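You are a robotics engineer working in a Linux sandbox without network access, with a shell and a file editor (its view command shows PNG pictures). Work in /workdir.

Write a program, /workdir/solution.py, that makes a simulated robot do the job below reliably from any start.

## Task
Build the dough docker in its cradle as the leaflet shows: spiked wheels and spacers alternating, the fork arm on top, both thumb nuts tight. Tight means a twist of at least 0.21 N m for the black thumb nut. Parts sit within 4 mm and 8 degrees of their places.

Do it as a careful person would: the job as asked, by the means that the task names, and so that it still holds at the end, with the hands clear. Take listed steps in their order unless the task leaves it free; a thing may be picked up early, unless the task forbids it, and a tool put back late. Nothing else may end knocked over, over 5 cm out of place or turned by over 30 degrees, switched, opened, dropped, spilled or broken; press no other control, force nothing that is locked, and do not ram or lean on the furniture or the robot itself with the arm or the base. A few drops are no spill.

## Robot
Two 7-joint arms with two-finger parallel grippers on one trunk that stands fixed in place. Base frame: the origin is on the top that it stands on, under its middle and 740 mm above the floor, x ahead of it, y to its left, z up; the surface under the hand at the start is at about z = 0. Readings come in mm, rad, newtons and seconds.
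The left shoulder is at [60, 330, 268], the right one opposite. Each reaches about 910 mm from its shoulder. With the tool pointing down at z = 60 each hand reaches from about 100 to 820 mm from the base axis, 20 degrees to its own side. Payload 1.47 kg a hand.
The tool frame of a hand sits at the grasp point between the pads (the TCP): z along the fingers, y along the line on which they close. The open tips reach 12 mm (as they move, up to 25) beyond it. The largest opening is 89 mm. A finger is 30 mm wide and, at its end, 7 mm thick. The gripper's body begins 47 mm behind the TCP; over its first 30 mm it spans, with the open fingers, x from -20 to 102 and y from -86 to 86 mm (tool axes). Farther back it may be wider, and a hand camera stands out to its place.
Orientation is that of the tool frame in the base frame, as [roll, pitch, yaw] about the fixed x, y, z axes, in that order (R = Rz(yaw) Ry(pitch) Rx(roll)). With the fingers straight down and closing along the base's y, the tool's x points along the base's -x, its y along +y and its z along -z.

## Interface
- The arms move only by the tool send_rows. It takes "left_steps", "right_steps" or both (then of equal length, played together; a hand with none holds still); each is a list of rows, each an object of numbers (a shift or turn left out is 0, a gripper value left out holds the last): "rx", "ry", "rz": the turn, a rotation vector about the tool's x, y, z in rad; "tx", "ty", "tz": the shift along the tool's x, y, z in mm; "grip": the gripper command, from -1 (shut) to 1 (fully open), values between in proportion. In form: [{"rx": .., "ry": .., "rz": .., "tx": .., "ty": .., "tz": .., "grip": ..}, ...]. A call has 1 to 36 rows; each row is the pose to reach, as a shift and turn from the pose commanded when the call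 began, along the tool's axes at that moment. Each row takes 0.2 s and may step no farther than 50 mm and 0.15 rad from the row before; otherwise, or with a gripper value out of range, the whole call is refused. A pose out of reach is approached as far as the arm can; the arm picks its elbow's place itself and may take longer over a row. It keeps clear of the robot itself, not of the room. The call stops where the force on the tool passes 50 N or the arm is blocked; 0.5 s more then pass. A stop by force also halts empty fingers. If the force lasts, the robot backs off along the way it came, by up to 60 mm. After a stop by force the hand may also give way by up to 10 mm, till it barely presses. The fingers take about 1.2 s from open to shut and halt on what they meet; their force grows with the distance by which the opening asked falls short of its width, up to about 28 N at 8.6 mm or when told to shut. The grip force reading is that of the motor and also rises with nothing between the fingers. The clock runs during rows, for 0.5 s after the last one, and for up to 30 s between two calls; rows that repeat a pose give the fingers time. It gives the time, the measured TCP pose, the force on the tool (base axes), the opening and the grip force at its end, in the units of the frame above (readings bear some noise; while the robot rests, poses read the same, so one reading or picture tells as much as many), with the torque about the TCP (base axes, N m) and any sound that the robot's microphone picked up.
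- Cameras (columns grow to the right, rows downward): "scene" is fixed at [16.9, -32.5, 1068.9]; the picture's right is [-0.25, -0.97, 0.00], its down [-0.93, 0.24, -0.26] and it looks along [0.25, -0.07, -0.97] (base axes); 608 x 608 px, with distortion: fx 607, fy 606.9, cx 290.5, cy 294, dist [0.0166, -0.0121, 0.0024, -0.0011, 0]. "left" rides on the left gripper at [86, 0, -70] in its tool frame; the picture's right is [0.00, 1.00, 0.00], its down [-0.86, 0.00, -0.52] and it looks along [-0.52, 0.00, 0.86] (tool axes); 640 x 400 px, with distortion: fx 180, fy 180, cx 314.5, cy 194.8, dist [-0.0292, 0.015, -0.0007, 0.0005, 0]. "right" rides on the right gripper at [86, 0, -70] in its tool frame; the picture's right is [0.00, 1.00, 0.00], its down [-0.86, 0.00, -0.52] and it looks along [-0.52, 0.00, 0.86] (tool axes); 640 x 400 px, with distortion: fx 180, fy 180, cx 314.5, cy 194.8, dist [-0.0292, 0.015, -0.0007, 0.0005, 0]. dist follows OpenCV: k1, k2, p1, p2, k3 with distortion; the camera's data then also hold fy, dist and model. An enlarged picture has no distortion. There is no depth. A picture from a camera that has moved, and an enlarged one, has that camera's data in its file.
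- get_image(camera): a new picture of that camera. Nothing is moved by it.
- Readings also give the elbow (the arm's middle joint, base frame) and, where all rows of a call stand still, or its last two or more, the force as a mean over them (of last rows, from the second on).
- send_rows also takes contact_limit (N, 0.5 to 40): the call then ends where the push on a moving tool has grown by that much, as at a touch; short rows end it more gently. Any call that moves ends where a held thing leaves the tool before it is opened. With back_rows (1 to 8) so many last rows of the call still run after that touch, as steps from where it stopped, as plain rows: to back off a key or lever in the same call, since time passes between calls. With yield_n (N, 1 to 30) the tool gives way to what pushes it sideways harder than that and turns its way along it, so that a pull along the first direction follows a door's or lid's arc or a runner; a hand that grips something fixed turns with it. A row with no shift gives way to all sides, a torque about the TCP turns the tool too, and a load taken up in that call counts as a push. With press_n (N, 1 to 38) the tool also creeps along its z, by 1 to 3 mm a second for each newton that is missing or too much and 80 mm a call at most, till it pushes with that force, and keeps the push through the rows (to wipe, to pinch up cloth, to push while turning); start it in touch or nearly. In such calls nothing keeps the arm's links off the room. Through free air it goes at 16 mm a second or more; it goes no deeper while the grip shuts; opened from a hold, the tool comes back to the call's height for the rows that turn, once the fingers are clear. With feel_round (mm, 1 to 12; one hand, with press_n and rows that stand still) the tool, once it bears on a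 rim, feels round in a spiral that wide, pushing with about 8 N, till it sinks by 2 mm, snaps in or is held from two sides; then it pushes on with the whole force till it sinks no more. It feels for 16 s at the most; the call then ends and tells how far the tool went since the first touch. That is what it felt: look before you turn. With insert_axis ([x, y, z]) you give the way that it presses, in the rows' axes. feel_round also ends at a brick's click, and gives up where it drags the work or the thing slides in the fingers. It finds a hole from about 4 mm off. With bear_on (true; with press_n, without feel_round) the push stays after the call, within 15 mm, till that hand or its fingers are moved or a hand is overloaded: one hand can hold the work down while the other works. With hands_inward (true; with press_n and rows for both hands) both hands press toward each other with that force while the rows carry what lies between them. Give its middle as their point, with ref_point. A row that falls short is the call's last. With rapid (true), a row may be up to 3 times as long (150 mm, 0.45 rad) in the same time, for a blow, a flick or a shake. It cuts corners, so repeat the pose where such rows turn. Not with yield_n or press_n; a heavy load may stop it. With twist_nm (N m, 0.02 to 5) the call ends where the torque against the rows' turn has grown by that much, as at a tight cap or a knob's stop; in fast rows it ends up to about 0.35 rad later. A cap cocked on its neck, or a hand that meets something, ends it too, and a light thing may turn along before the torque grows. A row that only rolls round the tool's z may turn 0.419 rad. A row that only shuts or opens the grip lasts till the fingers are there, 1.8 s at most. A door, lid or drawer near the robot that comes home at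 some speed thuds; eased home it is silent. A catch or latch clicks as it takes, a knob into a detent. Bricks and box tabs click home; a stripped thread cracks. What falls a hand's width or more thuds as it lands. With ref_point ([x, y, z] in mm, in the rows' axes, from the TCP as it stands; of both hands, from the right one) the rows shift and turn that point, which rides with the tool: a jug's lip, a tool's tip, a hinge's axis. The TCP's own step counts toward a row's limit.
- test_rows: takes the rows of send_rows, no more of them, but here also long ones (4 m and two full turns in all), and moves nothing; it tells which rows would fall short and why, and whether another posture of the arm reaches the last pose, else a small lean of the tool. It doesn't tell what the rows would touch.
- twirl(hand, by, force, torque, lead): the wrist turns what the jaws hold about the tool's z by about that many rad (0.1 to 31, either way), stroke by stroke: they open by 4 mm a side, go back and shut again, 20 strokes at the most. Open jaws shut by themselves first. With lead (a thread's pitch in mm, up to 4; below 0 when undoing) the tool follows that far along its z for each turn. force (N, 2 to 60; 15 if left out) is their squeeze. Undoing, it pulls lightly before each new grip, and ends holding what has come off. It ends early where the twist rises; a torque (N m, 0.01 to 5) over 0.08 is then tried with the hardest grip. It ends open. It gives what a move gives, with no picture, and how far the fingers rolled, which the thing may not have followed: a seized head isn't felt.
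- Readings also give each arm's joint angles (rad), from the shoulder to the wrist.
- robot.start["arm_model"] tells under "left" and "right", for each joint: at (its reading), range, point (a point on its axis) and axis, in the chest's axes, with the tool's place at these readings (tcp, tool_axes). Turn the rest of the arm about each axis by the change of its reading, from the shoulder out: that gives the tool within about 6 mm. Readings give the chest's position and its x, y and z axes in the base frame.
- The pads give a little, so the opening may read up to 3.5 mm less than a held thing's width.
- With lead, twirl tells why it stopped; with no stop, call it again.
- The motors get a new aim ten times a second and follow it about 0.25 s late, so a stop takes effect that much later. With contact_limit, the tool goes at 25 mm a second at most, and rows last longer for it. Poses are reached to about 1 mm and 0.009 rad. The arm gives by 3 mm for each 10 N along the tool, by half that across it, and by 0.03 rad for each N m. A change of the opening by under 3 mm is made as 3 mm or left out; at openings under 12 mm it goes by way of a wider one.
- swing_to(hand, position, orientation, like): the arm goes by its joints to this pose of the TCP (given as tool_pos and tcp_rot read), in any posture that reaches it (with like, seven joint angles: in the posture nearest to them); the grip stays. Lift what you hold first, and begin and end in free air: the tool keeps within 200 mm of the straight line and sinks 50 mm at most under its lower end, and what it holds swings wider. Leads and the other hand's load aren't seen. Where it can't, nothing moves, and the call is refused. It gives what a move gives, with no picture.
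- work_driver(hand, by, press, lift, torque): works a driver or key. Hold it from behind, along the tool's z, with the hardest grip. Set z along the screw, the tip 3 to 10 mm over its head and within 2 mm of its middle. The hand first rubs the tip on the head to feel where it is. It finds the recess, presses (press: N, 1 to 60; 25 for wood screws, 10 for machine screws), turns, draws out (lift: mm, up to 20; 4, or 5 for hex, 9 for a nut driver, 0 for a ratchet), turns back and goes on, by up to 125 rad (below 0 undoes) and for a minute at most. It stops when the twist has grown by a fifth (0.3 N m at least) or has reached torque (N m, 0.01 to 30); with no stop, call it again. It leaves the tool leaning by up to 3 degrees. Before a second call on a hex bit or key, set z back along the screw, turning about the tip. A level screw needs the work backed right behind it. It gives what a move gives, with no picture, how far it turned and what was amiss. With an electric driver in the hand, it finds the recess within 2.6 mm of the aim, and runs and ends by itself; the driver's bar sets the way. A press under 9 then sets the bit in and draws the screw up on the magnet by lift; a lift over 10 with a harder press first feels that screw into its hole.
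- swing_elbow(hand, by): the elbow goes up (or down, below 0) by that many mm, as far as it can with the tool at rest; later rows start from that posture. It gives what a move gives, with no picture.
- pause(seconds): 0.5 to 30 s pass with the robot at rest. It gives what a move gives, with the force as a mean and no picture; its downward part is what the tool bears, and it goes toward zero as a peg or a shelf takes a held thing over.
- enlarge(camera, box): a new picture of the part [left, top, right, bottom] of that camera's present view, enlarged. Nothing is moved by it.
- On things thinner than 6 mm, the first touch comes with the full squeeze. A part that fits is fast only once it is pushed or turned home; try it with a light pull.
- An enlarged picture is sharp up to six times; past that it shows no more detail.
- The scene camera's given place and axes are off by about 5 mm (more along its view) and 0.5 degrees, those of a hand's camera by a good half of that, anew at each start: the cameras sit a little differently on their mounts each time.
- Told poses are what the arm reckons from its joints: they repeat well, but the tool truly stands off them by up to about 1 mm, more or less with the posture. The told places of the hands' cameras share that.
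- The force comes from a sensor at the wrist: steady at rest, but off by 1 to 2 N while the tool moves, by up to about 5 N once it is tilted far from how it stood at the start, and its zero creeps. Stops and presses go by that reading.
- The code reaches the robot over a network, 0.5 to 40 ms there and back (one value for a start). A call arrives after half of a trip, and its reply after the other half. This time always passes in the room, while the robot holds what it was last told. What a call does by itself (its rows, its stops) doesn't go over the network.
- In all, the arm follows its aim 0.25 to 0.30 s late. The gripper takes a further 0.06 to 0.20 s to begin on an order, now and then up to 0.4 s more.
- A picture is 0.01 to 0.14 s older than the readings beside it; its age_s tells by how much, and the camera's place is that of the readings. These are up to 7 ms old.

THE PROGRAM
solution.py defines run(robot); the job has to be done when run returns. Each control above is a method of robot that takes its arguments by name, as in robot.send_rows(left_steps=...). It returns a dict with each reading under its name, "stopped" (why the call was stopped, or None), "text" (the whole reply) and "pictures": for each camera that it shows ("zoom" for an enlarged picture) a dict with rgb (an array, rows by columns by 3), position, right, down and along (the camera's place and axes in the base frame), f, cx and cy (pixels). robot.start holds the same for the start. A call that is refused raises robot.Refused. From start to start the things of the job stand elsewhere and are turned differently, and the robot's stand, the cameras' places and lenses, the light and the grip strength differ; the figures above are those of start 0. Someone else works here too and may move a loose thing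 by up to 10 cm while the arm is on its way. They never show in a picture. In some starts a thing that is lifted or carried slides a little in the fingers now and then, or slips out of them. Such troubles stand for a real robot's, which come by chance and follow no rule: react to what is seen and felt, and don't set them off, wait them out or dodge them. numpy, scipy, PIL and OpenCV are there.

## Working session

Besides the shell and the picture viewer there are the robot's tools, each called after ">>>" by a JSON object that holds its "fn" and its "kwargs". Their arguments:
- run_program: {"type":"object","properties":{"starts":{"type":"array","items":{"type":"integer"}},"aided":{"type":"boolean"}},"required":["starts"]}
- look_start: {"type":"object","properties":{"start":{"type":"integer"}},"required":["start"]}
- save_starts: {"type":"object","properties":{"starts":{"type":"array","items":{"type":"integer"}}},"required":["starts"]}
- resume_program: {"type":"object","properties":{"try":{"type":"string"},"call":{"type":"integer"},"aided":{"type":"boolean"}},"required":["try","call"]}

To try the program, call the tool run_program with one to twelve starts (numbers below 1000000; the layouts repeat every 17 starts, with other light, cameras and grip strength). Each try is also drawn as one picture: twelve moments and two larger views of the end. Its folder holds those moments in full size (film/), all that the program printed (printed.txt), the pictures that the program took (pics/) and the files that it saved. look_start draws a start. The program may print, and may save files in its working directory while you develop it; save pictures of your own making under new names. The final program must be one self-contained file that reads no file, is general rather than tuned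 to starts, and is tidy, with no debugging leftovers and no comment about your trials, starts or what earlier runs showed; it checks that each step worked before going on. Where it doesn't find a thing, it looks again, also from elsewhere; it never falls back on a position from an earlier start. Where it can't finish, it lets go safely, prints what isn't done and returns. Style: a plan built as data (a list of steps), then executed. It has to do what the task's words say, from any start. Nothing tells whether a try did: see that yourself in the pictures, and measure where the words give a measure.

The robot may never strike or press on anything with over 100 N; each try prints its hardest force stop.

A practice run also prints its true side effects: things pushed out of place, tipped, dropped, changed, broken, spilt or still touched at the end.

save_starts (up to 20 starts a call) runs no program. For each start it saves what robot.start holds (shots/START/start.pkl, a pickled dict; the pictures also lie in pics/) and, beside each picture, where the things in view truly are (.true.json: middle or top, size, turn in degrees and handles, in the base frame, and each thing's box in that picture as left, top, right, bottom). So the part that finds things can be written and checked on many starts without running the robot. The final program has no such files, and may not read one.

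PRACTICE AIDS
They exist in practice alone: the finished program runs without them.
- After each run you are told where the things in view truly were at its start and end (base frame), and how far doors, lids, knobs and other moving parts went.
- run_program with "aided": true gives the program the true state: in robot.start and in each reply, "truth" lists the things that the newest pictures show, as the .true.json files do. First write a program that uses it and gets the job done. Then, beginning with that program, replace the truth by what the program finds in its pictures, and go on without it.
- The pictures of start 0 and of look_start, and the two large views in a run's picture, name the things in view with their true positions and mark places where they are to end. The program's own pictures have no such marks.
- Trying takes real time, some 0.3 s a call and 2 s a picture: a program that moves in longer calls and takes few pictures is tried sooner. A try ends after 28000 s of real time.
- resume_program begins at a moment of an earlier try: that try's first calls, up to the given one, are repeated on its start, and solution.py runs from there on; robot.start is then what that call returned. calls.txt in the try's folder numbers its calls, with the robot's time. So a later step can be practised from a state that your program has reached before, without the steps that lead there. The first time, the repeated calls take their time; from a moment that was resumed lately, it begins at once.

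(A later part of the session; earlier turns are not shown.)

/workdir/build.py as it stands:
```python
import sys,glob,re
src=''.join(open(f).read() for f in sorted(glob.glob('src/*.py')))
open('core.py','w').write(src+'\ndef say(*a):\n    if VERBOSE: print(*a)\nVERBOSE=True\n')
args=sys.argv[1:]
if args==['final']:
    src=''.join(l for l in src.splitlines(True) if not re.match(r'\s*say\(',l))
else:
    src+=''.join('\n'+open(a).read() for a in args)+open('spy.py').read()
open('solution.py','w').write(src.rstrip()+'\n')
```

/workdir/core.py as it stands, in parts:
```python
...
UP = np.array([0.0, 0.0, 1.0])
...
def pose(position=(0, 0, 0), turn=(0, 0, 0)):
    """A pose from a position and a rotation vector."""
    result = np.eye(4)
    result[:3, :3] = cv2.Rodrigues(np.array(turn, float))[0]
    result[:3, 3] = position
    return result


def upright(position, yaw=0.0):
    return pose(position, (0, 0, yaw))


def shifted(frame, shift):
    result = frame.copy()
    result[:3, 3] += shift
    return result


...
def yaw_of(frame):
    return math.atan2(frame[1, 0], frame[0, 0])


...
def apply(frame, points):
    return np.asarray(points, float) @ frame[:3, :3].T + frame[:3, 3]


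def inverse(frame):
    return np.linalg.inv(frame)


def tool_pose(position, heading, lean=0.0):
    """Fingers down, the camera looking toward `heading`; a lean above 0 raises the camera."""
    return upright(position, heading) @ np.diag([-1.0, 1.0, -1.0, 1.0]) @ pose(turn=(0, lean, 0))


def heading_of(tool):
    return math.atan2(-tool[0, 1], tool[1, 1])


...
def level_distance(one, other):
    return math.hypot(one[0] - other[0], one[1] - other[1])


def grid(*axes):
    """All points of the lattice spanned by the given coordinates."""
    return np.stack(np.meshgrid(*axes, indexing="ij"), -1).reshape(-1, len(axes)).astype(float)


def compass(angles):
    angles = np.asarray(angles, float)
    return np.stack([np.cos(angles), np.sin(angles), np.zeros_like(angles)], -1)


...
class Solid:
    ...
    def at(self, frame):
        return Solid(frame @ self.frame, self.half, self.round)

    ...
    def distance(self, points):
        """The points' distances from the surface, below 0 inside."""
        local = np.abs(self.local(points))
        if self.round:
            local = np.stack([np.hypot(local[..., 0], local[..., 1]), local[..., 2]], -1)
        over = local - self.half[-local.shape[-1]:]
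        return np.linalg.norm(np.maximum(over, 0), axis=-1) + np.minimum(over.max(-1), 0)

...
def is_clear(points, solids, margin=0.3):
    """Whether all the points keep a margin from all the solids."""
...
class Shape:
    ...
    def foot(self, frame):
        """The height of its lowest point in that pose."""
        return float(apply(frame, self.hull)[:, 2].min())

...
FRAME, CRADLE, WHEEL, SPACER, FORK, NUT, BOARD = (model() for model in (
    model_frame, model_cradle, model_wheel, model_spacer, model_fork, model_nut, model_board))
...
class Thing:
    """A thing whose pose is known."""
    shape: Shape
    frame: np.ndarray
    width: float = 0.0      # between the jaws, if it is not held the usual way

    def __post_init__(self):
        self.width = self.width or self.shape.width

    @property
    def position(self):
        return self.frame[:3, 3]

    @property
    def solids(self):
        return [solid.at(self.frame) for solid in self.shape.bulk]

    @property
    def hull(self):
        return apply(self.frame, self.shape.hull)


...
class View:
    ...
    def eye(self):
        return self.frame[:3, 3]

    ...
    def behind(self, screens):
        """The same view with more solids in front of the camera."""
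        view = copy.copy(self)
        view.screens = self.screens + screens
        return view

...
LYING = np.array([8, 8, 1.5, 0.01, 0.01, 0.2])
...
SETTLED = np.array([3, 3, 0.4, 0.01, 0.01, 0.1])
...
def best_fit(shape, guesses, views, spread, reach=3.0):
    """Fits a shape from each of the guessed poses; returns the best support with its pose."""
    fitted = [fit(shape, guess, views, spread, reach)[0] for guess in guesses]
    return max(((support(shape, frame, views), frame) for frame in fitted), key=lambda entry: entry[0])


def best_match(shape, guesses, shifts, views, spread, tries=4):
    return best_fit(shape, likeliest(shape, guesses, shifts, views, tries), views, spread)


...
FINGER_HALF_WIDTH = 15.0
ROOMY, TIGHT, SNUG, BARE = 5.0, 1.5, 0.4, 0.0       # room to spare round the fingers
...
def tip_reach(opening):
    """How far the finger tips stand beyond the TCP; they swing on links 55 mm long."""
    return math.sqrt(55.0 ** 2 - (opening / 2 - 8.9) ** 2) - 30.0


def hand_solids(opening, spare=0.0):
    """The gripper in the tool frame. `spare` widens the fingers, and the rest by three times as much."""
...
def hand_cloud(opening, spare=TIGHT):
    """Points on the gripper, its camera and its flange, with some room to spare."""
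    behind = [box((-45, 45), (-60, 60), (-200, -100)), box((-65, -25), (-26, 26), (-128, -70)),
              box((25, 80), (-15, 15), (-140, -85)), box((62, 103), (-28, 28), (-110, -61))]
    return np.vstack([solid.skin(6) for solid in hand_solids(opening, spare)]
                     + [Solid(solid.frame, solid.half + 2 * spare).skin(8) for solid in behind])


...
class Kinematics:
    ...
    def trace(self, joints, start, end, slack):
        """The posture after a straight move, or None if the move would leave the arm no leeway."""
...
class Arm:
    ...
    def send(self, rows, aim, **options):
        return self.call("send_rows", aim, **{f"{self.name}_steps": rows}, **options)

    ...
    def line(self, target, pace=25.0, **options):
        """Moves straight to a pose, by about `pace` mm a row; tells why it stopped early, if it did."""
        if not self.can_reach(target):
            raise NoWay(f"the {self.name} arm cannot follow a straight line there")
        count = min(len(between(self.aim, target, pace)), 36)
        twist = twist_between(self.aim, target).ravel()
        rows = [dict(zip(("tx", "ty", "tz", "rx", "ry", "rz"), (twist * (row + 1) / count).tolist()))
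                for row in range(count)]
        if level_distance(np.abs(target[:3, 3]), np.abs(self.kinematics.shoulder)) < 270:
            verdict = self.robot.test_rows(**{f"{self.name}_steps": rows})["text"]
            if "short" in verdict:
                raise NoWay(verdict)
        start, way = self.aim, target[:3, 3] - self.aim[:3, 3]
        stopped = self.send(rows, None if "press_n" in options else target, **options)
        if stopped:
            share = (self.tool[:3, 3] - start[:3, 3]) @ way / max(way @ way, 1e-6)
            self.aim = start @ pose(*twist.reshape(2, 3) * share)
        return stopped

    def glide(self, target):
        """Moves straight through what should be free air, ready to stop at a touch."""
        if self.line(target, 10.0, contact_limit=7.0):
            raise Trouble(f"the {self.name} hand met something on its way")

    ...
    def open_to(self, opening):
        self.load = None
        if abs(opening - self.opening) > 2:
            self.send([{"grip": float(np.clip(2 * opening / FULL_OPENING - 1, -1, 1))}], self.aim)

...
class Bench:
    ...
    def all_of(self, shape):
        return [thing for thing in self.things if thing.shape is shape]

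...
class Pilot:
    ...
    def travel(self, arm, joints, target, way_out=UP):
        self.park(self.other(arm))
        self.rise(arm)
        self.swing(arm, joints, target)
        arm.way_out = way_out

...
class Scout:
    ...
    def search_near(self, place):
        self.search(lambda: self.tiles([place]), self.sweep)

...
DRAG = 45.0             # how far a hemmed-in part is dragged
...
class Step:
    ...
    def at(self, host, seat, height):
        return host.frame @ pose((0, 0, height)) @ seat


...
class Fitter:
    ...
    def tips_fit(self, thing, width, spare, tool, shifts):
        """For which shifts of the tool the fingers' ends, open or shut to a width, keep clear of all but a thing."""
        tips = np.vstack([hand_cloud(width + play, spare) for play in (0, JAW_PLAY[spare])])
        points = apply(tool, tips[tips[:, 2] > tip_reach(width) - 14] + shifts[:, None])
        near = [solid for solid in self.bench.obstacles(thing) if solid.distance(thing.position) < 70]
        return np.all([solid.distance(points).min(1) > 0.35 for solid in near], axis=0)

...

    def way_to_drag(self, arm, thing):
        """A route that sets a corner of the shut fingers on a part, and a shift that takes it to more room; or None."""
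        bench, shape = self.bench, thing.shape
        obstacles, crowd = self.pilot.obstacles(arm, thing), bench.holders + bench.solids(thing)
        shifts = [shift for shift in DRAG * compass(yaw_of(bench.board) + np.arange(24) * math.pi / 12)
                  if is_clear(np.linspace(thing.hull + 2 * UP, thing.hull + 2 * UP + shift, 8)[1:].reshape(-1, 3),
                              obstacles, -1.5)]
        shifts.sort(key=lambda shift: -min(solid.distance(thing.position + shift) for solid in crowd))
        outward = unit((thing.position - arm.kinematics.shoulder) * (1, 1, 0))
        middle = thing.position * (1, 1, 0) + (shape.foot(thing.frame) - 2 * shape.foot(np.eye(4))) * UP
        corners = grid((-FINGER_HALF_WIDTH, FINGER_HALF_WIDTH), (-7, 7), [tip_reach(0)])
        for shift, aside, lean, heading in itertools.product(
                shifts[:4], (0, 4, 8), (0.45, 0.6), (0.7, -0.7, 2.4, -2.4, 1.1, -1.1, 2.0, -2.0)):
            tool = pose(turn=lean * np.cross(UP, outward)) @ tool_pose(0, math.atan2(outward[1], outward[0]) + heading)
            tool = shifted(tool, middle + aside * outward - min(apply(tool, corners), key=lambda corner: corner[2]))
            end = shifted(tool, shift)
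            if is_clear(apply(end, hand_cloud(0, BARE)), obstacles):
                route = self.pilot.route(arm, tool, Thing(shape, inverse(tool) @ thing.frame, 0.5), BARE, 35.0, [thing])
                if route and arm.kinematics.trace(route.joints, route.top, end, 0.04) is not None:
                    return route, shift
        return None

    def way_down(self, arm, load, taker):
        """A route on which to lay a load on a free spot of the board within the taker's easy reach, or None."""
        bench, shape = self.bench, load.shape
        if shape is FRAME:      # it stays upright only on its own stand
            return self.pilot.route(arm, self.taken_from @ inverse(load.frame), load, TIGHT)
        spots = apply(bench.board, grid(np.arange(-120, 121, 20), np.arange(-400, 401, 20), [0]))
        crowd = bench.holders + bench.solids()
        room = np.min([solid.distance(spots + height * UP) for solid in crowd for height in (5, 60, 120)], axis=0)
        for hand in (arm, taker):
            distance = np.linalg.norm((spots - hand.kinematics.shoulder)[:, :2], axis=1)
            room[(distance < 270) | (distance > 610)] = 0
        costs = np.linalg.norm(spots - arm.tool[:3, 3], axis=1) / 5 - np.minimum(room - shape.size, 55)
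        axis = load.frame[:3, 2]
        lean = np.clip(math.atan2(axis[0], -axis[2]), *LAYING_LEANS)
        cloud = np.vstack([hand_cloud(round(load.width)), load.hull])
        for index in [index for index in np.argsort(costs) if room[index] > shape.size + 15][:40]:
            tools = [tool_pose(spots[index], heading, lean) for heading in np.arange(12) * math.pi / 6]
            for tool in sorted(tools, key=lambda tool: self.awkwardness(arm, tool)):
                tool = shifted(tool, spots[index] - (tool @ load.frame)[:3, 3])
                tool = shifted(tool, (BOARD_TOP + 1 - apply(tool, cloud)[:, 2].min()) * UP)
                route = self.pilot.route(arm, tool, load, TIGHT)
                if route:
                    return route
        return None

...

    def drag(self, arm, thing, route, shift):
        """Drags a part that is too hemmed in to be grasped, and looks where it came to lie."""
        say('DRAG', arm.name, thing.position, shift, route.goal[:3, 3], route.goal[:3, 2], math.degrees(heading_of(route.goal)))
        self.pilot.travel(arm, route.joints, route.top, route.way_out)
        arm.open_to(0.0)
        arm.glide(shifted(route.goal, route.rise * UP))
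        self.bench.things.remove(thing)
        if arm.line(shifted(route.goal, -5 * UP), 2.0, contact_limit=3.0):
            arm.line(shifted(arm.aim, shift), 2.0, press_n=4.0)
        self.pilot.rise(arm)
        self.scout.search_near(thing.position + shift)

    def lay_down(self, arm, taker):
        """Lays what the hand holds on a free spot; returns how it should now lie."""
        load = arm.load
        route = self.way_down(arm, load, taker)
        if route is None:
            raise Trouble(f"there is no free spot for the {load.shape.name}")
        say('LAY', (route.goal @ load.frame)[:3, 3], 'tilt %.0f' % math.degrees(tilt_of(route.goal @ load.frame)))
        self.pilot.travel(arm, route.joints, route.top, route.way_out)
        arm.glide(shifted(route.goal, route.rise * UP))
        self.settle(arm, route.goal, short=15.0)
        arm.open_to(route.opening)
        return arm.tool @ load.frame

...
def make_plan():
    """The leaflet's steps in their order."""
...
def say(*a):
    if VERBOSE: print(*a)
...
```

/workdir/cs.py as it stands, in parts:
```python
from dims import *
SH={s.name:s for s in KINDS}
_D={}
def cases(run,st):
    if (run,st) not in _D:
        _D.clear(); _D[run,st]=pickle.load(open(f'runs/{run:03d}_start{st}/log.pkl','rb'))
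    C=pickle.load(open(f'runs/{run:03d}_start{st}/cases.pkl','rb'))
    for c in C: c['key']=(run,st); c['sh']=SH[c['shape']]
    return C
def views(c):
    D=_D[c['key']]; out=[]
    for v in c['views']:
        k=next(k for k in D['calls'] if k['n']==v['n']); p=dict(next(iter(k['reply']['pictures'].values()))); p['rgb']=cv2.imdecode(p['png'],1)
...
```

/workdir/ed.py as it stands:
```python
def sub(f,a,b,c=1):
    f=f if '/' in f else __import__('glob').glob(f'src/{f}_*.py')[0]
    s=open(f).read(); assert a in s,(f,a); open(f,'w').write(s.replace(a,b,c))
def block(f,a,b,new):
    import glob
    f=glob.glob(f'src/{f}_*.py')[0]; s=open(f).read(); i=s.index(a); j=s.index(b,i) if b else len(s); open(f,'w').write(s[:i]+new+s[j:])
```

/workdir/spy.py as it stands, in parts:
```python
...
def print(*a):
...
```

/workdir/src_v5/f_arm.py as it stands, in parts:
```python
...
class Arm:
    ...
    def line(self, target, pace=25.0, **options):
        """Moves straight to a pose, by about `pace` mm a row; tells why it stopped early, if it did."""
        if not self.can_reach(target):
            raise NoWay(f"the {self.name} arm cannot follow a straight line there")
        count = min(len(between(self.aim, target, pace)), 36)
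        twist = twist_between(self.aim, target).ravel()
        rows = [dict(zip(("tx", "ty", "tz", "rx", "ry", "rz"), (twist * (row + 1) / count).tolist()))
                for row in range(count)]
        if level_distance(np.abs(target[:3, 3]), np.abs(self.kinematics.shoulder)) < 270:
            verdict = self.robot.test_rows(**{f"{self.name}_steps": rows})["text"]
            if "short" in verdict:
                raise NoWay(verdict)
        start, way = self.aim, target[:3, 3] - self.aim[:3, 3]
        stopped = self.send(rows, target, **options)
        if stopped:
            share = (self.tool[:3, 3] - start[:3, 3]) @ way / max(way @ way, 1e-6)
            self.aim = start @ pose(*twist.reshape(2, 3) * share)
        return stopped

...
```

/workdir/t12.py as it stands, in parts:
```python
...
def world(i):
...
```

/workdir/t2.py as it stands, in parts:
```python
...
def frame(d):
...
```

View /workdir/v/a.png

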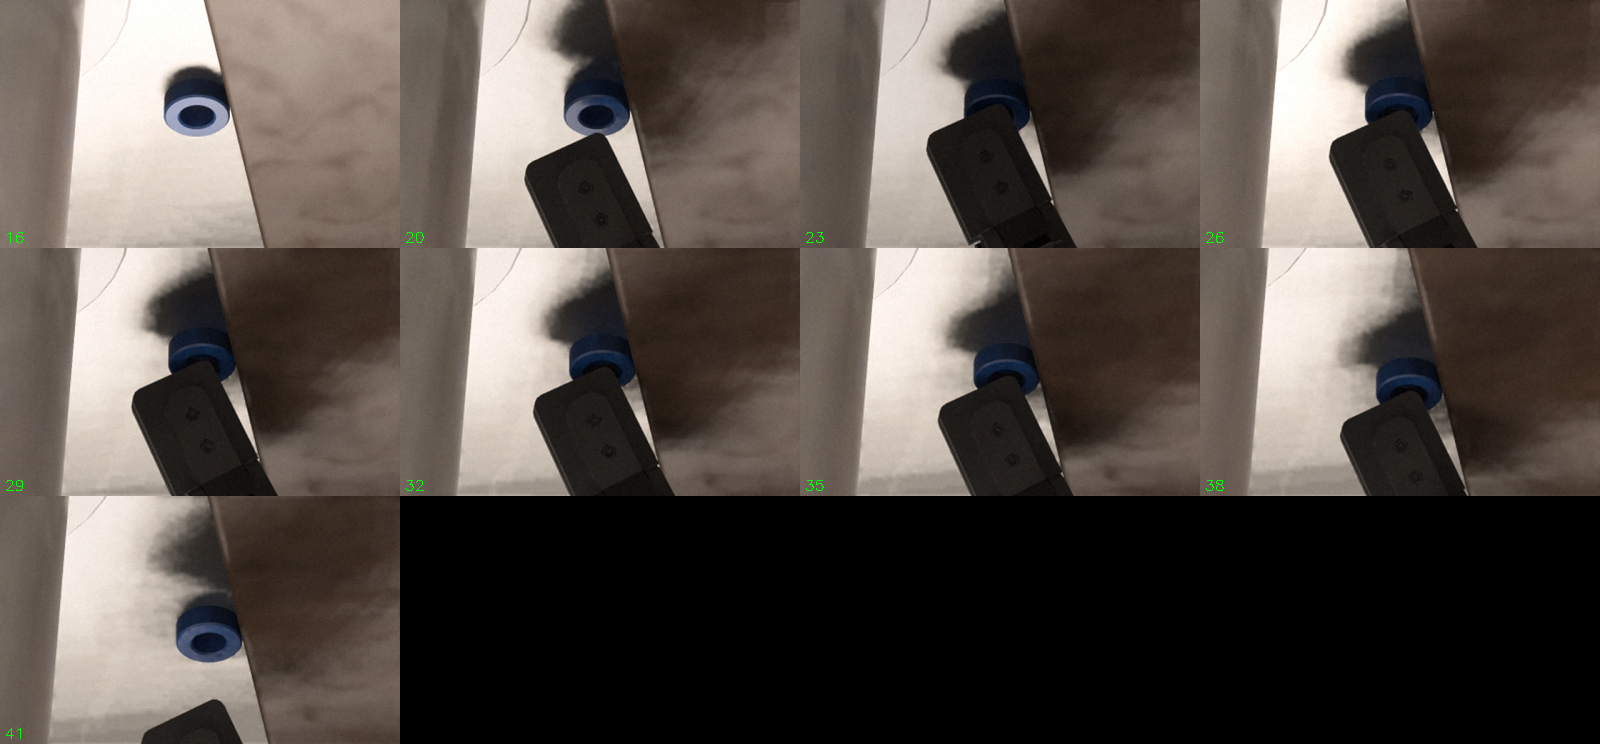

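```bash
cd /workdir && python3 - <<'E'
from ed import *
block('i','    def way_to_drag','    def way_down','''    def free_bearings(self, arm, thing):
        """The directions in which a part can be dragged, first those that lead to the most room."""
        bench, hull = self.bench, thing.hull + 2 * UP
        obstacles, crowd = self.pilot.obstacles(arm, thing), bench.holders + bench.solids(thing)
        bearings = [bearing for bearing in yaw_of(bench.board) + np.arange(24) * math.pi / 12
                    if is_clear(np.vstack(np.linspace(hull, hull + DRAG * compass(bearing), 8)[1:]), obstacles, -1.5)]
        return sorted(bearings, key=lambda bearing: -min(solid.distance(thing.position + DRAG * compass(bearing))
                                                         for solid in crowd))

    def dragging_poses(self, arm, thing, bearing):
        """Tool poses with a corner of the shut fingers in the hole of a flat part, or else just behind the part."""
        shape, flat = thing.shape, abs(thing.frame[2, 2]) > 0.99
        places = (grid((0, 2, 4), (0, 2, -2), [-shape.foot(np.eye(4))]) if flat
                  else grid(-shape.size - np.arange(0, 12, 1.0), (0, 2, -2, 4, -4), (1, 3, 5)))
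        places = apply(upright(thing.position, bearing), places)
        outward = math.atan2(*(thing.position - arm.kinematics.shoulder)[1::-1])
        corners = grid((-FINGER_HALF_WIDTH, FINGER_HALF_WIDTH), (-7, 7), [tip_reach(0)])
        for swerve, lean, turn, side in itertools.product((0, -0.3, 0.3), (0.5, 0.7), (0.7, 2.4, 1.1, 2.0, 1.85), (1, -1)):
            tool = pose(turn=lean * compass(outward + swerve + math.pi / 2)) @ tool_pose(0, outward + swerve + side * turn)
            shifts = (places - min(apply(tool, corners), key=lambda corner: corner[2])) @ tool[:3, :3]
            points = apply(inverse(tool), thing.hull) - shifts[:, None]
            gaps = np.min([solid.distance(points).min(1) for solid in hand_solids(0)], axis=0)
            fitting = self.tips_fit(thing, 0, BARE, tool, shifts) & (flat | (gaps > 0.5))
            if fitting.any():
                yield tool @ pose(shifts[fitting.argmax()])

    def way_to_drag(self, arm, thing):
        """A route to where the shut fingers can drag a part, and the shift by which to drag it; or None."""
        obstacles = self.pilot.obstacles(arm, thing)
        for bearing in self.free_bearings(arm, thing)[:4]:
            for tool in self.dragging_poses(arm, thing, bearing):
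                end, load = shifted(tool, DRAG * compass(bearing)), Thing(thing.shape, inverse(tool) @ thing.frame, 0.1)
                if is_clear(apply(end, hand_cloud(0, BARE)), obstacles):
                    route = self.pilot.route(arm, tool, load, BARE, spared=[thing])
                    if route and arm.kinematics.trace(route.joints, route.top, end, 0.04) is not None:
                        return route, DRAG * compass(bearing)
        return None

''')
block('i','    def drag(self','    def lay_down','''    def drag(self, arm, thing, route, shift):
        """Drags a part that is too hemmed in to be grasped, and looks where it came to lie."""
        say('DRAG', arm.name, thing.position, shift, route.goal[:3, 3], route.goal[:3, 2], math.degrees(heading_of(route.goal)))
        self.pilot.travel(arm, route.joints, route.top, route.way_out)
        arm.open_to(0.0)
        arm.glide(shifted(route.goal, route.rise * UP))
        self.bench.things.remove(thing)
        arm.line(shifted(route.goal, 4 * UP), 2.5, contact_limit=2.0)
        arm.line(shifted(route.goal, -6 * thing.lies_flat * UP), 1.0, contact_limit=2.0)
        arm.line(shifted(arm.aim, shift), 2.0, contact_limit=6.0)
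        self.scout.search_near(thing.position + shift / 2)

''')
sub('i','''        shape, flat = thing.shape, abs(thing.frame[2, 2]) > 0.99
''','''        shape, flat = thing.shape, thing.lies_flat
''')
sub('c','''    @property
    def solids(self):
        return [solid.at(self.frame) for solid in self.shape.bulk]
''','''    @property
    def lies_flat(self):
        return abs(self.frame[2, 2]) > 0.99

    @property
    def solids(self):
        return [solid.at(self.frame) for solid in self.shape.bulk]
''')
sub('f','''self.send(rows, None if "press_n" in options else target, **options)''','''self.send(rows, target, **options)''')
E
python3 build.py; cat > t23.py <<'E'
from t12 import *
bench,pilot,f=world(0)
sp=min(bench.all_of(SPACER),key=lambda p:level_distance(p.position,(138,-402)))
for other in bench.all_of(SPACER):
    if other is not sp: bench.things.remove(other)
rng=np.random.default_rng(0); arm=bench.arms[0]
L=[pose((137.3,-402,12.3)+rng.normal(0,.8,3),(0,-math.radians(52),0)) for _ in range(10)]
for P in L+[pose((*p,4.5)) for p in ((130,-402),(129,-413),(132,-415),(116,-409),(110,-400),(120,-395))]:
    bench.board=upright((304.5+rng.normal(0,.8),-170.93,14),rng.normal(0,.002))
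    sp.frame=P; t1=time.time()
    w=f.way_to_drag(arm,sp)
    if w:
        G=w[0].goal; c=apply(G,grid((-15,15),(-7,7),[tip_reach(0)])); c=c[c[:,2].argmin()]
    print(P[:3,3],w and (w[1],c-P[:3,3],G[:3,2],round(math.degrees(heading_of(G)))),round(time.time()-t1))
E
OMP_NUM_THREADS=1 python3 t23.py
```

```text
[ 137.4  -402.11   12.81] (array([ -0.02, -45.  ,   0.  ]), array([ 4.01, 13.06,  1.  ]), array([-0.47,  0.44, -0.76]), -99) 5
[ 137.38 -402.43   12.59] (array([  0.05, -45.  ,   0.  ]), array([ 3.99, 13.07,  1.  ]), array([-0.47,  0.44, -0.76]), -99) 3
[ 138.34 -401.24   11.74] (array([  0.03, -45.  ,   0.  ]), array([ 3.99, 13.07,  1.  ]), array([-0.48,  0.43, -0.76]), -99) 3
[ 136.29 -402.5    12.33] (array([ -0.01, -45.  ,   0.  ]), array([ 4.  , 13.06,  1.  ]), array([-0.47,  0.44, -0.76]), -100) 3
[ 135.44 -402.18   11.3 ] (array([  0.13, -45.  ,   0.  ]), array([ 3.96, 13.08,  1.  ]), array([-0.47,  0.45, -0.76]), -100) 3
[ 136.71 -402.44   12.05] (array([  0.14, -45.  ,   0.  ]), array([ 3.96, 13.08,  1.  ]), array([-0.47,  0.44, -0.76]), -100) 3
[ 137.63 -401.17   12.2 ] (array([  0.07, -45.  ,   0.  ]), array([ 3.98, 13.07,  1.  ]), array([-0.48,  0.44, -0.76]), -99) 3
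[ 138.39 -402.53   12.58] (array([ -0.03, -45.  ,   0.  ]), array([ 2.01, 13.06,  3.  ]), array([-0.47,  0.44, -0.76]), -99) 3
[ 138.02 -401.92   11.71] (array([  0.18, -45.  ,   0.  ]), array([ 3.95, 13.08,  1.  ]), array([-0.47,  0.44, -0.76]), -99) 3
[ 136.56 -402.37   12.48] (array([  0.12, -45.  ,   0.  ]), array([ 3.97, 13.08,  1.  ]), array([-0.47,  0.44, -0.76]), -100) 3
[ 130.  -402.     4.5] (array([ -0.11, -45.  ,   0.  ]), array([ 2. , -2. ,  4.5]), array([-0.45,  0.46, -0.76]), 11) 1
[ 129.  -413.     4.5] (array([  0.06, -45.  ,   0.  ]), array([ 2.01, -4.  ,  4.5 ]), array([-0.31,  0.37, -0.88]), 169) 1
[ 132.  -415.     4.5] (array([  0.04, -45.  ,   0.  ]), array([2. , 0. , 4.5]), array([-0.31,  0.37, -0.88]), 92) 1
[ 116.  -409.     4.5] (array([ 11.71, -43.45,   0.  ]), array([ 2.97, -3.34,  4.5 ]), array([-0.37,  0.53, -0.76]), 66) 1
[ 110.  -400.     4.5] None 0
[ 120.  -395.     4.5] None 0
```

```bash
cd /workdir && python3 - <<'E'
from ed import *
block('i','    def dragging_poses','    def way_to_drag','''    def dragging_poses(self, arm, thing, bearing):
        """Tool poses with a corner of the shut fingers in the hole of a flat part, or else just behind the part."""
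        shape, options = thing.shape, []
        offsets = (grid((0, 2, 4), (0, 2, -2), [-shape.foot(np.eye(4))]) if thing.lies_flat
                   else grid(-shape.size - np.arange(12), (0, 2, -2, 4, -4), (1, 3, 5)))
        places, costs = apply(upright(thing.position, bearing), offsets), np.abs(offsets) @ (0.5, 1, 1)
        outward = math.atan2(*(thing.position - arm.kinematics.shoulder)[1::-1])
        corners = grid((-FINGER_HALF_WIDTH, FINGER_HALF_WIDTH), (-7, 7), [tip_reach(0)])
        for toward, lean, turn, side in itertools.product(outward + np.array([0, -0.3, 0.3]), (0.5, 0.7),
                                                          (0.7, 2.4, 1.1, 2.0, 1.85), (1, -1)):
            tool = pose(turn=lean * compass(toward + math.pi / 2)) @ tool_pose(0, toward + side * turn)
            shifts = (places - min(apply(tool, corners), key=lambda corner: corner[2])) @ tool[:3, :3]
            points = apply(inverse(tool), thing.hull) - shifts[:, None]
            gaps = np.min([solid.distance(points).min(1) for solid in hand_solids(0)], axis=0)
            fitting = self.tips_fit(thing, 0, BARE, tool, shifts) & (thing.lies_flat | (gaps > 0.8))
            if fitting.any():
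                options.append((costs[fitting].min(), tool @ pose(shifts[fitting][costs[fitting].argmin()])))
        return [tool for _, tool in sorted(options, key=lambda option: option[0])]

''')
E
python3 build.py; OMP_NUM_THREADS=1 python3 t23.py;  python3 build.py e8.py
```

```text
[ 137.4  -402.11   12.81] (array([ -0.02, -45.  ,   0.  ]), array([ 0.01, 15.06,  1.  ]), array([-0.47,  0.44, -0.76]), 68) 10
[ 137.38 -402.43   12.59] (array([  0.05, -45.  ,   0.  ]), array([-0.02, 15.06,  1.  ]), array([-0.47,  0.44, -0.76]), 67) 10
[ 138.34 -401.24   11.74] (array([  0.03, -45.  ,   0.  ]), array([-0.01, 15.06,  1.  ]), array([-0.48,  0.43, -0.76]), 68) 10
[ 136.29 -402.5    12.33] (array([ -0.01, -45.  ,   0.  ]), array([ 2.  , 14.06,  1.  ]), array([-0.47,  0.44, -0.76]), 67) 10
[ 135.44 -402.18   11.3 ] (array([  0.13, -45.  ,   0.  ]), array([ 1.96, 14.07,  1.  ]), array([-0.47,  0.45, -0.76]), 67) 11
[ 136.71 -402.44   12.05] (array([  0.14, -45.  ,   0.  ]), array([-0.04, 14.06,  3.  ]), array([-0.47,  0.44, -0.76]), 67) 12
[ 137.63 -401.17   12.2 ] (array([  0.07, -45.  ,   0.  ]), array([-0.02, 15.06,  1.  ]), array([-0.33,  0.56, -0.76]), 51) 11
[ 138.39 -402.53   12.58] (array([ -0.03, -45.  ,   0.  ]), array([ 0.01, 15.06,  1.  ]), array([-0.47,  0.44, -0.76]), 68) 11
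[ 138.02 -401.92   11.71] (array([  0.18, -45.  ,   0.  ]), array([-0.06, 15.06,  1.  ]), array([-0.47,  0.44, -0.76]), 68) 10
[ 136.56 -402.37   12.48] (array([  0.12, -45.  ,   0.  ]), array([ 1.96, 14.07,  1.  ]), array([-0.47,  0.44, -0.76]), 67) 10
[ 130.  -402.     4.5] (array([ -0.11, -45.  ,   0.  ]), array([0. , 0. , 4.5]), array([-0.45,  0.46, -0.76]), -156) 1
[ 129.  -413.     4.5] (array([  0.06, -45.  ,   0.  ]), array([-0. ,  0. ,  4.5]), array([-0.41,  0.5 , -0.76]), 6) 1
[ 132.  -415.     4.5] (array([  0.04, -45.  ,   0.  ]), array([0. , 0. , 4.5]), array([-0.31,  0.37, -0.88]), 68) 1
[ 116.  -409.     4.5] (array([ 11.71, -43.45,   0.  ]), array([0. , 0. , 4.5]), array([-0.51,  0.39, -0.76]), 19) 1
[ 110.  -400.     4.5] None 0
[ 120.  -395.     4.5] None 0
```

>>> {"fn": "resume_program", "kwargs": {"try": "026_start34", "call": 502}}

```text
start 34: the program ran to its end; ended at 1089 s after 97 calls; force stops 0; side effects: none; picture: runs/031_start34/film.png
truly, at the start (base frame, mm): docker cradle middle [329.0, -205.0, 56.0], turned 37.0 degrees; docker frame middle [420.0, -465.0, 95.0], turned -90.0 degrees; spiked wheel middle [405.0, 20.0, 31.0], turned -90.0 degrees; spacer middle [300.0, -370.0, 19.0], turned -90.0 degrees; spiked wheel middle [405.0, 108.0, 31.0], turned -90.0 degrees; spacer middle [272.0, -408.0, 19.0], turned 89.0 degrees; spiked wheel middle [405.0, 196.0, 31.0], turned -90.0 degrees; spacer middle [287.0, -549.0, 19.0], turned 31.0 degrees; spiked wheel middle [315.0, 20.0, 31.0], turned -90.0 degrees; spacer middle [213.0, -510.0, 19.0], turned -136.0 degrees; spiked wheel middle [315.0, 108.0, 31.0], turned -90.0 degrees; spacer middle [138.0, -402.0, 12.0], turned 156.0 degrees; spiked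 wheel middle [315.0, 196.0, 31.0], turned -90.0 degrees; spiked wheel middle [225.0, 20.0, 31.0], turned -90.0 degrees; fork arm middle [361.0, -460.0, 29.0], turned -90.0 degrees; black thumb nut middle [171.0, 242.0, 23.0], turned 172.0 degrees
truly, at the end (base frame, mm): docker cradle middle [329.0, -205.0, 56.0], turned 37.0 degrees; docker frame middle [345.0, -194.0, 100.0], turned 36.0 degrees; spiked wheel middle [276.0, -244.0, 58.0], turned -144.0 degrees; spiked wheel middle [276.0, -244.0, 114.0], turned -144.0 degrees; spiked wheel middle [405.0, 196.0, 31.0], turned -90.0 degrees; spiked wheel middle [276.0, -244.0, 39.0], turned -144.0 degrees; spiked wheel middle [276.0, -244.0, 95.0], turned -144.0 degrees; spacer middle [276.0, -244.0, 142.0], turned 171.0 degrees; spiked wheel middle [277.0, -244.0, 133.0], turned -174.0 degrees; spiked wheel middle [276.0, -244.0, 77.0], turned -174.0 degrees; fork arm middle [361.0, -460.0, 29.0], turned -90.0 degrees; black thumb nut middle [171.0, 242.0, 23.0], turned 172.0 degrees; black thumb nut middle [215.0, 107.0, 23.0], turned -66.0 degrees; checked napkin middle [298.0, 502.0, 21.0], its own corners [[406.0, 560.0, 1.0], [346.0, 423.0, 1.0], [324.0, 463.0, 29.0], [163.0, 610.0, 1.0]], 27% lying open; frame rack middle [392.0, -452.0, 46.0], turned -90.0 degrees
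```

```bash
cd /workdir && grep -vE '^#' runs/031_start34/trace.txt | cut -c1-170 | head -40
```

```text
EXAMINE spacer 0.74 [ 137.2  -402.41   11.85] yaw 0.1 tilt 52.5
DRAG right [ 137.2  -402.41   11.85] [ -0. -45.   0.] [ 151.09 -384.24   40.42] [-0.47  0.44 -0.76] 67.42470744191327
hints spacer True [(np.float64(0.51), [128.0, -413.0, 4.0])]
EXAMINE spacer 0.87 [ 128.03 -412.48    4.1 ] yaw -0.0 tilt 0.6
DRAG right [ 128.03 -412.48    4.5 ] [ -0. -45.   0.] [ 123.78 -423.33   35.97] [-0.41  0.5  -0.76] 5.903697132873221
hints spacer True [(np.float64(0.49), [127.0, -453.0, 3.0])]
EXAMINE spacer 0.94 [ 127.82 -452.48    5.37] yaw -0.0 tilt 0.3
PICK right spacer [ 127.82 -452.48    4.5 ] heading 165 tilt 30 [12.    0.   22.88] 25.0
follow spacer 0.98 [ 127.45 -452.63    4.48] by [-0.38 -0.15 -0.02] [0.04 0.09 0.  ]
follow spacer 0.9 [ 127.3  -452.6     4.11] by [-0.14  0.03 -0.36] [0.1 0.3 0. ]
LAY [ 183.94 -570.93   19.5 ] tilt 0
EXAMINE spacer 0.94 [ 183.9  -571.77   18.45] yaw -44.7 tilt 0.4
PICK right spacer [ 183.9  -571.77   18.5 ] heading 120 tilt 0 [ 0.   -0.   21.88] 25.0
follow spacer 0.94 [ 183.85 -572.03   18.56] by [-0.04 -0.27  0.06] [0.04 0.07 0.  ]
follow spacer 0.93 [ 183.71 -571.99   18.07] by [-0.14  0.04 -0.49] [-0.01  0.16  0.  ]
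follow frame 0.83 [ 343.67 -194.52   22.49] by [-1.15 -0.73 -0.01] [ 0.1   0.09 -0.19]
follow frame 0.81 [ 343.91 -194.28   22.19] by [ 0.24  0.24 -0.3 ] [-0.   -0.01 -0.01]
held 0.75 [ 0.34  0.47 20.49] by [ 0.57  0.27 -0.94] [-3.08  2.59  0.  ]
height 1.32 of 0.0 0.0 (-0.4, 0) at [ 0.76 -0.09]
CHECK spacer 6 on the axle 0.9 [-0.28 -0.21 -0.4 ] [-0.03 -0.03 -0.  ]
TIME 167 {'swing_to': 31, 'enlarge': 9, 'send_rows': 53, 'test_rows': 3} cpu 73 MB 173 Sat Dec 26 06:20:42 2026
```

```bash
cd /workdir; grep -n -B32 -A3 'frame is no longer' runs/026_start50/trace.txt | grep -v 'enlarge\|test_rows' | sed 's/ head pan.*\]//' | cut -c1-210; grep -h '^CHECK' runs/0{22,26}_*/trace.txt | python3 -c "
import sys,re
for l in sys.stdin:
    m=re.findall(r'\[([^\]]*)\]',l); e=[float(x) for x in m[0].split()]; r=[float(x) for x in m[1].split()]; s=float(l.split('[')[0].split()[-1])
    if abs(e[2])>2 or max(abs(e[0]),abs(e[1]))>1.8 or s<.6 or max(abs(r[0]),abs(r[1]))>2.5: print(l.strip()[:110])
"
```

```text
1395-#1118 2716s swing l  [507.3, 219.2, 254.9] F [-1.2, 0.1, 0.1] M [-0.04, -0.15, 0.04] w 88.8 0.1
1397-#1120 2719s swing l  [455.3, 167.1, 255.3] F [-0.9, 0.7, 0.3] M [-0.13, -0.1, 0.04] w 88.8 0.0
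1399-EXAMINE thumb nut 0.0 [547.65 211.38   9.  ] yaw 2.3 tilt 0.0
1400-#1122 2723s swing l  [382.5, -119.1, 254.4] F [-1.4, 0.7, 0.2] M [-0.13, -0.17, 0.04] w 88.8 0.1
1402-#1124 2728s swing l  [317.6, -152.0, 255.1] F [-1.0, 0.2, 0.3] M [-0.05, -0.11, 0.05] w 88.8 0.0
1404-EXAMINE thumb nut 0.44 [350.4  -89.11  19.65] yaw -89.9 tilt 90.3
1405-PICK left thumb nut [204.93 -11.36  23.  ] heading 120 tilt 0 [-0.   -0.   20.66] 30.0
1406-#1126 2732s swing l  [204.7, -10.7, 252.9] F [-1.3, 0.3, 0.3] M [-0.07, -0.17, 0.05] w 88.8 0.0
1407-#1127 2734s send_ l  [204.9, -11.0, 252.8] F [-1.3, 0.4, 0.3] M [-0.08, -0.17, 0.05] w 42.0 0.0
1409-follow thumb nut 0.8 [205.32 -10.58  22.91] by [ 0.39  0.78 -0.09] [-0.06 -0.06  0.  ]
1410-#1129 2741s send_ l {'contact_limit': 7.0} [205.6, -10.3, 88.7] F [-1.1, 0.5, 0.1] M [-0.1, -0.14, 0.05] w 42.0 0.1
1412-follow thumb nut 0.78 [205.33 -10.47  22.11] by [ 0.01  0.11 -0.79] [-0.01 -0.32 -0.  ]
1413-#1131 2743s send_ l {'contact_limit': 7.0} [204.9, -10.5, 67.5] F [-1.2, 0.3, 0.3] M [-0.07, -0.15, 0.05] w 42.0 0.1
1414-#1132 2746s send_ l {'contact_limit': 5.0} [205.3, -10.4, 42.5] F [-1.3, 0.5, 0.3] M [-0.1, -0.16, 0.05] w 42.0 0.0
1415-#1133 2747s send_ l  [205.3, -10.4, 42.4] F [-0.9, 0.5, 0.5] M [-0.1, -0.11, 0.05] w 28.9 28.0
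1416-#1134 2748s send_ l {'contact_limit': 7.0} [205.0, -10.4, 67.7] F [-1.0, 0.0, -0.1] M [-0.02, -0.12, 0.04] w 28.9 28.2
1417-#1135 2750s send_ l  [205.0, -9.9, 252.8] F [-1.0, 0.4, -0.1] M [-0.07, -0.12, 0.05] w 28.9 27.9
1418-#1136 2752s swing l  [303.7, -172.3, 252.7] F [-1.0, 0.1, 0.1] M [-0.03, -0.11, 0.04] w 28.9 27.6
1420-follow frame 0.69 [ 403.73 -261.76   23.14] by [ 1.98 -0.19 -0.02] [-0.02 -0.01 -0.34]
1422-#1139 2754s send_ l  [317.6, -256.3, 252.5] F [-1.2, 0.4, -0.3] M [-0.09, -0.15, 0.05] w 28.9 27.8
1424-#1141 2756s send_ l {'contact_limit': 7.0} [319.6, -255.6, 222.5] F [-1.1, 0.9, 0.9] M [-0.16, -0.13, 0.07] w 28.9 28.1
1426-follow frame 0.5 [ 401.75 -261.69   23.13] by [-1.98  0.06 -0.01] [ 0.04  0.82 -0.38]
1427:>> Trouble with the thumb nut tight on the axle: the frame is no longer where it was.
1429-#1144 2758s send_ l {'contact_limit': 7.0} [319.5, -255.6, 246.9] F [-1.3, 0.2, 0.1] M [-0.05, -0.16, 0.04] w 28.9 28.2
1430-#1145 2761s swing l  [248.5, 433.3, 388.9] F [-1.2, 0.3, 0.0] M [-0.07, -0.15, 0.04] w 28.9 28.0
CHECK spiked wheel 2 on the axle 0.65 [ 1.05 -0.07  3.08] [ 0.11 -0.03 -0.46]
CHECK spiked wheel 2 on the axle 0.55 [-0.02 -0.61 -0.45] [ 0.09  0.05 -0.55]
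CHECK spacer 3 on the axle 0.92 [ 1.19 -0.28 -2.76] [ 0.01 -0.03  9.74]
CHECK spacer 3 on the axle 0.8 [-0.02 -0.16 -3.75] [ 0.1   0.11 -9.74]
CHECK spacer 3 on the axle 0.9 [-0.13  0.42  7.28] [-0.11  0.02 -0.  ]
CHECK spacer 3 on the axle 0.66 [ 1.94 -0.01  8.31] [0.03 0.04 9.74]
CHECK spacer 3 on the axle 0.0 [ 0.  0. -3.] [-0.  0.  0.]
CHECK spacer 3 on the axle 0.0 [ 0.  0. -3.] [-0.  0.  0.]
CHECK spacer 3 on the axle 0.0 [ 0.  0. -3.] [-0. -0.  0.]
CHECK spacer 3 on the axle 0.0 [ 0.  0. -3.] [-0. -0.  0.]
CHECK spacer 6 on the axle 0.93 [ 0.66  0.24 -2.09] [ 0.09  0.05 -9.74]
CHECK thumb nut tight on the axle 0.87 [-1.34  2.02 -1.42] [-0.24 -0.07  0.  ]
CHECK thumb nut tight on the post 0.81 [-0.19  0.   -2.01] [-0.01  0.01  9.74]
CHECK spiked wheel 1 on the axle 0.64 [1.03 0.49 2.81] [ 0.05 -0.04 -0.57]
CHECK spiked wheel 7 on the axle 0.74 [ 0.2   0.16 -2.03] [-0.04  0.19 -0.13]
CHECK spiked wheel 2 on the axle 0.63 [ 0.28 -0.3  -2.51] [ 0.01  0.08 -1.52]
CHECK spiked wheel 3 on the axle 0.59 [ 0.57 -0.24 -0.18] [-0.06  0.1   0.31]
CHECK spiked wheel 1 on the axle 0.75 [0.38 0.02 2.45] [ 0.09 -0.08 -0.49]
CHECK spacer 5 on the axle 0.79 [-0.53  1.68 -4.99] [-0.2  -0.08 -9.74]
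CHECK spiked wheel 4 on the axle 0.72 [-0.01  0.67  2.02] [-0.02  0.1  -1.24]
CHECK spiked wheel 3 on the axle 0.55 [0.14 0.94 4.21] [ 0.03 -0.06  2.12]
CHECK thumb nut tight on the post 0.82 [ 0.93 -0.76 -2.17] [-0.07 -0.07 -9.74]
CHECK spiked wheel 2 on the axle 0.65 [ 1.05 -0.18  2.27] [ 0.15 -0.15 -0.9 ]
```

```bash
cd /workdir && python3 build.py && (for s in 43 35; do OMP_NUM_THREADS=1 python3 replay.py 26 $s & done; wait); (for s in 34 49; do OMP_NUM_THREADS=1 python3 replay.py 26 $s & done; wait)
```

```text
43 660 660 123
35 681 681 149
Still running in the background as job /tmp/bash_jobs.1000/b648ed2afaa1 (pid 6660).
```

```bash
cd /workdir && cat > t26.py <<'E'
from cs import *
import sys
plan=make_plan(); idx={s.words:i for i,s in enumerate(plan)}
def ev(step,seat,host,vs):
    sh=step.shape; solids=Thing(step.host,host).solids; vs=[v.behind(solids) for v in vs]
    guesses=[host@seat@upright(0,t) for t in ((0,-.17,.17) if sh.period else (0,))]
    s0,f0=best_fit(sh,guesses,vs,SETTLED*(.5,.5,1,1,1,1),2.0)
    shifts=np.arange(-3,step.entry,1.5)[:,None]*host[:3,2]
    s1,f1=best_match(sh,guesses,shifts,vs,LYING)
    e0=inverse(host@seat)@f0; e1=inverse(host@seat)@f1
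    return s0,e0[2,3],math.hypot(*e0[:2,3]),s1,e1[2,3]
for run,st in [(26,43),(26,35),(26,34),(26,49),(22,17),(22,29),(22,24)]:
    C=[c for c in cases(run,st) if c['who']=='check']
    a=[];b=[]
    for c in C:
        i=idx[c['words']]; vs=views(c)
        r=ev(plan[i],c['seat'],c['host'],vs); a.append('%s%d %.2f/%.2f(%.0f)'%(c['shape'][:3],len(vs),r[0],r[3],r[4]))
        if 1<=i<15 and len(vs)==1:
            r=ev(plan[i+1],plan[i+1].seat,c['host'],vs); b.append('%s %.2f/%.2f(%.0f)'%(plan[i+1].shape.name[:3],r[0],r[3],r[4]))
    print(st,'present',' '.join(a)); print('   absent',' '.join(b),flush=True)
E
OMP_NUM_THREADS=1 python3 t26.py
```

```text
43 present fra1 0.74/0.74(-1) spi1 0.70/0.70(0) spa1 0.94/0.96(-0) spi1 0.68/0.68(0) spa1 0.89/0.92(-2) spi1 0.70/0.70(-1) spa1 0.90/0.92(-1) spi1 0.70/0.71(-0) spa1 0.91/0.93(-1) spi1 0.67/0.68(-1) spa1 0.91/0.93(-2) spi1 0.74/0.74(-0) spa1 0.89/0.89(-2) spi1 0.70/0.70(-0) for1 0.80/0.81(-1) thu1 0.78/0.78(-0) thu1 0.81/0.81(-0)
   absent spa 0.10/0.10(19) spi 0.23/0.31(-3) spa 0.14/0.09(55) spi 0.23/0.24(-3) spa 0.12/0.00(95) spi 0.15/0.20(-3) spa 0.13/0.22(13) spi 0.07/0.26(-3) spa 0.12/0.23(11) spi 0.14/0.23(-3) spa 0.10/0.12(-0) spi 0.18/0.19(-0) for 0.36/0.39(5) thu 0.12/0.22(18)
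35 present fra1 0.73/0.73(-0) spi1 0.80/0.79(1) spa1 0.95/0.94(1) spi1 0.76/0.76(-1) spa1 0.94/0.93(0) spi1 0.70/0.70(0) spa1 0.93/0.93(-0) spi1 0.71/0.71(-0) spa1 0.92/0.94(0) spi1 0.74/0.74(-0) spa1 0.91/0.91(-0) spi1 0.77/0.77(0) spa1 0.91/0.92(-1) spi1 0.77/0.76(0) for1 0.76/0.78(1) thu1 0.84/0.85(-2) thu1 0.85/0.85(-0)
   absent spa 0.23/0.18(12) spi 0.22/0.27(-3) spa 0.14/0.16(11) spi 0.22/0.22(-1) spa 0.07/0.24(9) spi 0.20/0.29(-3) spa 0.14/0.23(8) spi 0.20/0.21(5) spa 0.16/0.17(5) spi 0.19/0.25(-3) spa 0.11/0.10(1) spi 0.16/0.20(-3) for 0.29/0.36(-2) thu 0.12/0.17(-1)Traceback (most recent call last):
  File "/workdir/t26.py", line 13, in <module>
    C=[c for c in cases(run,st) if c['who']=='check']
                  ~~~~~^^^^^^^^
  File "/workdir/cs.py", line 7, in cases
    C=pickle.load(open(f'runs/{run:03d}_start{st}/cases.pkl','rb'))
                  ~~~~^^^^^^^^^^^^^^^^^^^^^^^^^^^^^^^^^^^^^^^^^^^^
FileNotFoundError: [Errno 2] No such file or directory: 'runs/026_start34/cases.pkl'
```

```bash
cd /workdir && sed -i 's/for run,st in \[.*\]:/for run,st in [(26,49),(22,17),(22,29),(22,24),(22,23),(22,33)]:/' t26.py && OMP_NUM_THREADS=1 python3 t26.py
```

```text
Traceback (most recent call last):
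  File "/workdir/t26.py", line 13, in <module>
    C=[c for c in cases(run,st) if c['who']=='check']
                  ~~~~~^^^^^^^^
  File "/workdir/cs.py", line 7, in cases
    C=pickle.load(open(f'runs/{run:03d}_start{st}/cases.pkl','rb'))
                  ~~~~^^^^^^^^^^^^^^^^^^^^^^^^^^^^^^^^^^^^^^^^^^^^
FileNotFoundError: [Errno 2] No such file or directory: 'runs/026_start49/cases.pkl'
```

```bash
cd /workdir && sed -i 's/(26,49),//' t26.py && OMP_NUM_THREADS=1 python3 t26.py; ps aux | grep replay | head -3
```

```text
17 present fra1 0.68/0.67(1) spi1 0.80/0.78(-1) spa1 0.92/0.94(-1) spi1 0.68/0.65(3) spi2 0.55/0.55(-0) spa1 0.88/0.90(-2) spi1 0.67/0.67(-0) spa1 0.92/0.92(-1) spi1 0.67/0.66(1) spa1 0.85/0.88(-1) spi1 0.69/0.69(-1)
   absent spa 0.00/0.00(120) spi 0.29/0.35(-3) spa 0.05/0.14(14) spi 0.23/0.29(-4) spa 0.09/0.17(11) spi 0.19/0.30(-3) spa 0.14/0.16(15) spi 0.16/0.22(-3) spa 0.15/0.14(12)
29 present fra1 0.81/0.81(0) spi1 0.74/0.75(-0) spa1 0.94/0.95(-0) spi1 0.73/0.73(-0) spa1 0.92/0.95(-1) spi1 0.74/0.74(-1) spa1 0.94/0.95(-1) spi1 0.79/0.79(-0) spa1 0.89/0.90(-0) spi1 0.74/0.72(1) spa1 0.92/0.92(-1) spi1 0.77/0.78(-1) spa1 0.90/0.92(-1) spi1 0.68/0.74(-2) for1 0.85/0.84(1) thu1 0.83/0.83(-2)
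   absent spa 0.17/0.20(20) spi 0.27/0.24(3) spa 0.15/0.17(11) spi 0.24/0.28(-3) spa 0.14/0.00(90) spi 0.22/0.28(-3) spa 0.15/0.25(35) spi 0.16/0.27(-3) spa 0.14/0.14(12) spi 0.13/0.25(-2) spa 0.05/0.25(15) spi 0.12/0.25(-2) for 0.35/0.29(-2) thu 0.12/0.22(-0)
24 present fra1 0.71/0.72(1) spi1 0.78/0.78(-0) spa1 0.89/0.90(-1) spi1 0.71/0.71(2) spa1 0.89/0.91(0) spi1 0.73/0.73(1) spa1 0.84/0.86(-1) spi1 0.71/0.71(0) spa1 0.86/0.87(-1) spi1 0.68/0.68(0) spa1 0.87/0.87(-1) spi1 0.69/0.70(-1) spa1 0.87/0.90(-1) spi1 0.72/0.72(-0) for1 0.78/0.81(-1) thu1 0.83/0.84(-1) thu1 0.79/0.79(-2)
   absent spa 0.15/0.17(17) spi 0.28/0.36(-3) spa 0.15/0.21(18) spi 0.22/0.33(-3) spa 0.14/0.13(9) spi 0.25/0.33(-4) spa 0.16/0.20(14) spi 0.18/0.26(-3) spa 0.15/0.15(3) spi 0.16/0.26(-4) spa 0.09/0.07(33) spi 0.14/0.23(-3) for 0.32/0.33(-3) thu 0.11/0.11(0)
23 present fra1 0.73/0.75(1) spi1 0.75/0.74(1) spa1 0.91/0.92(-1) spi1 0.74/0.72(1) spa1 0.94/0.95(-1) spi1 0.69/0.69(-0) spa1 0.95/0.95(-1) spi1 0.71/0.71(-0) spa1 0.95/0.95(-1) spi1 0.73/0.74(-1) spa1 0.90/0.91(-1) spi1 0.79/0.80(-1) spa1 0.90/0.90(-2) spi1 0.80/0.80(-1) for1 0.88/0.92(-1) thu1 0.84/0.87(-1) thu1 0.84/0.87(-1)
   absent spa 0.20/0.19(19) spi 0.27/0.28(-3) spa 0.21/0.26(18) spi 0.22/0.28(-3) spa 0.18/0.19(8) spi 0.20/0.24(6) spa 0.15/0.32(13) spi 0.18/0.26(-3) spa 0.12/0.26(9) spi 0.16/0.19(-2) spa 0.11/0.11(1) spi 0.16/0.25(-3) for 0.25/0.25(-1) thu 0.07/0.12(15)
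33 present fra1 0.75/0.77(1) spi1 0.67/0.69(2) spa1 0.91/0.91(-2) spi1 0.63/0.63(-3) spa1 0.92/0.95(-1) spi1 0.59/0.59(-0) spa1 0.92/0.92(-1) spi1 0.67/0.66(1) spa1 0.87/0.87(-1) spi1 0.71/0.70(1) spa1 0.92/0.89(-2) spi1 0.72/0.73(-0) spa1 0.89/0.71(-4) spi1 0.78/0.78(-1) for1 0.83/0.86(-1) thu1 0.76/0.77(-2)
   absent spa 0.15/0.11(18) spi 0.25/0.27(-1) spa 0.08/0.12(16) spi 0.23/0.28(-3) spa 0.00/0.09(9) spi 0.16/0.19(-2) spa 0.09/0.13(13) spi 0.26/0.25(43) spa 0.08/0.10(5) spi 0.16/0.19(-3) spa 0.00/0.13(34) spi 0.11/0.18(-3) for 0.28/0.37(-4) thu 0.12/0.07(16)
agent     6831  0.0  0.0   4320  2664 ?        S    06:36   0:00 grep replay
```

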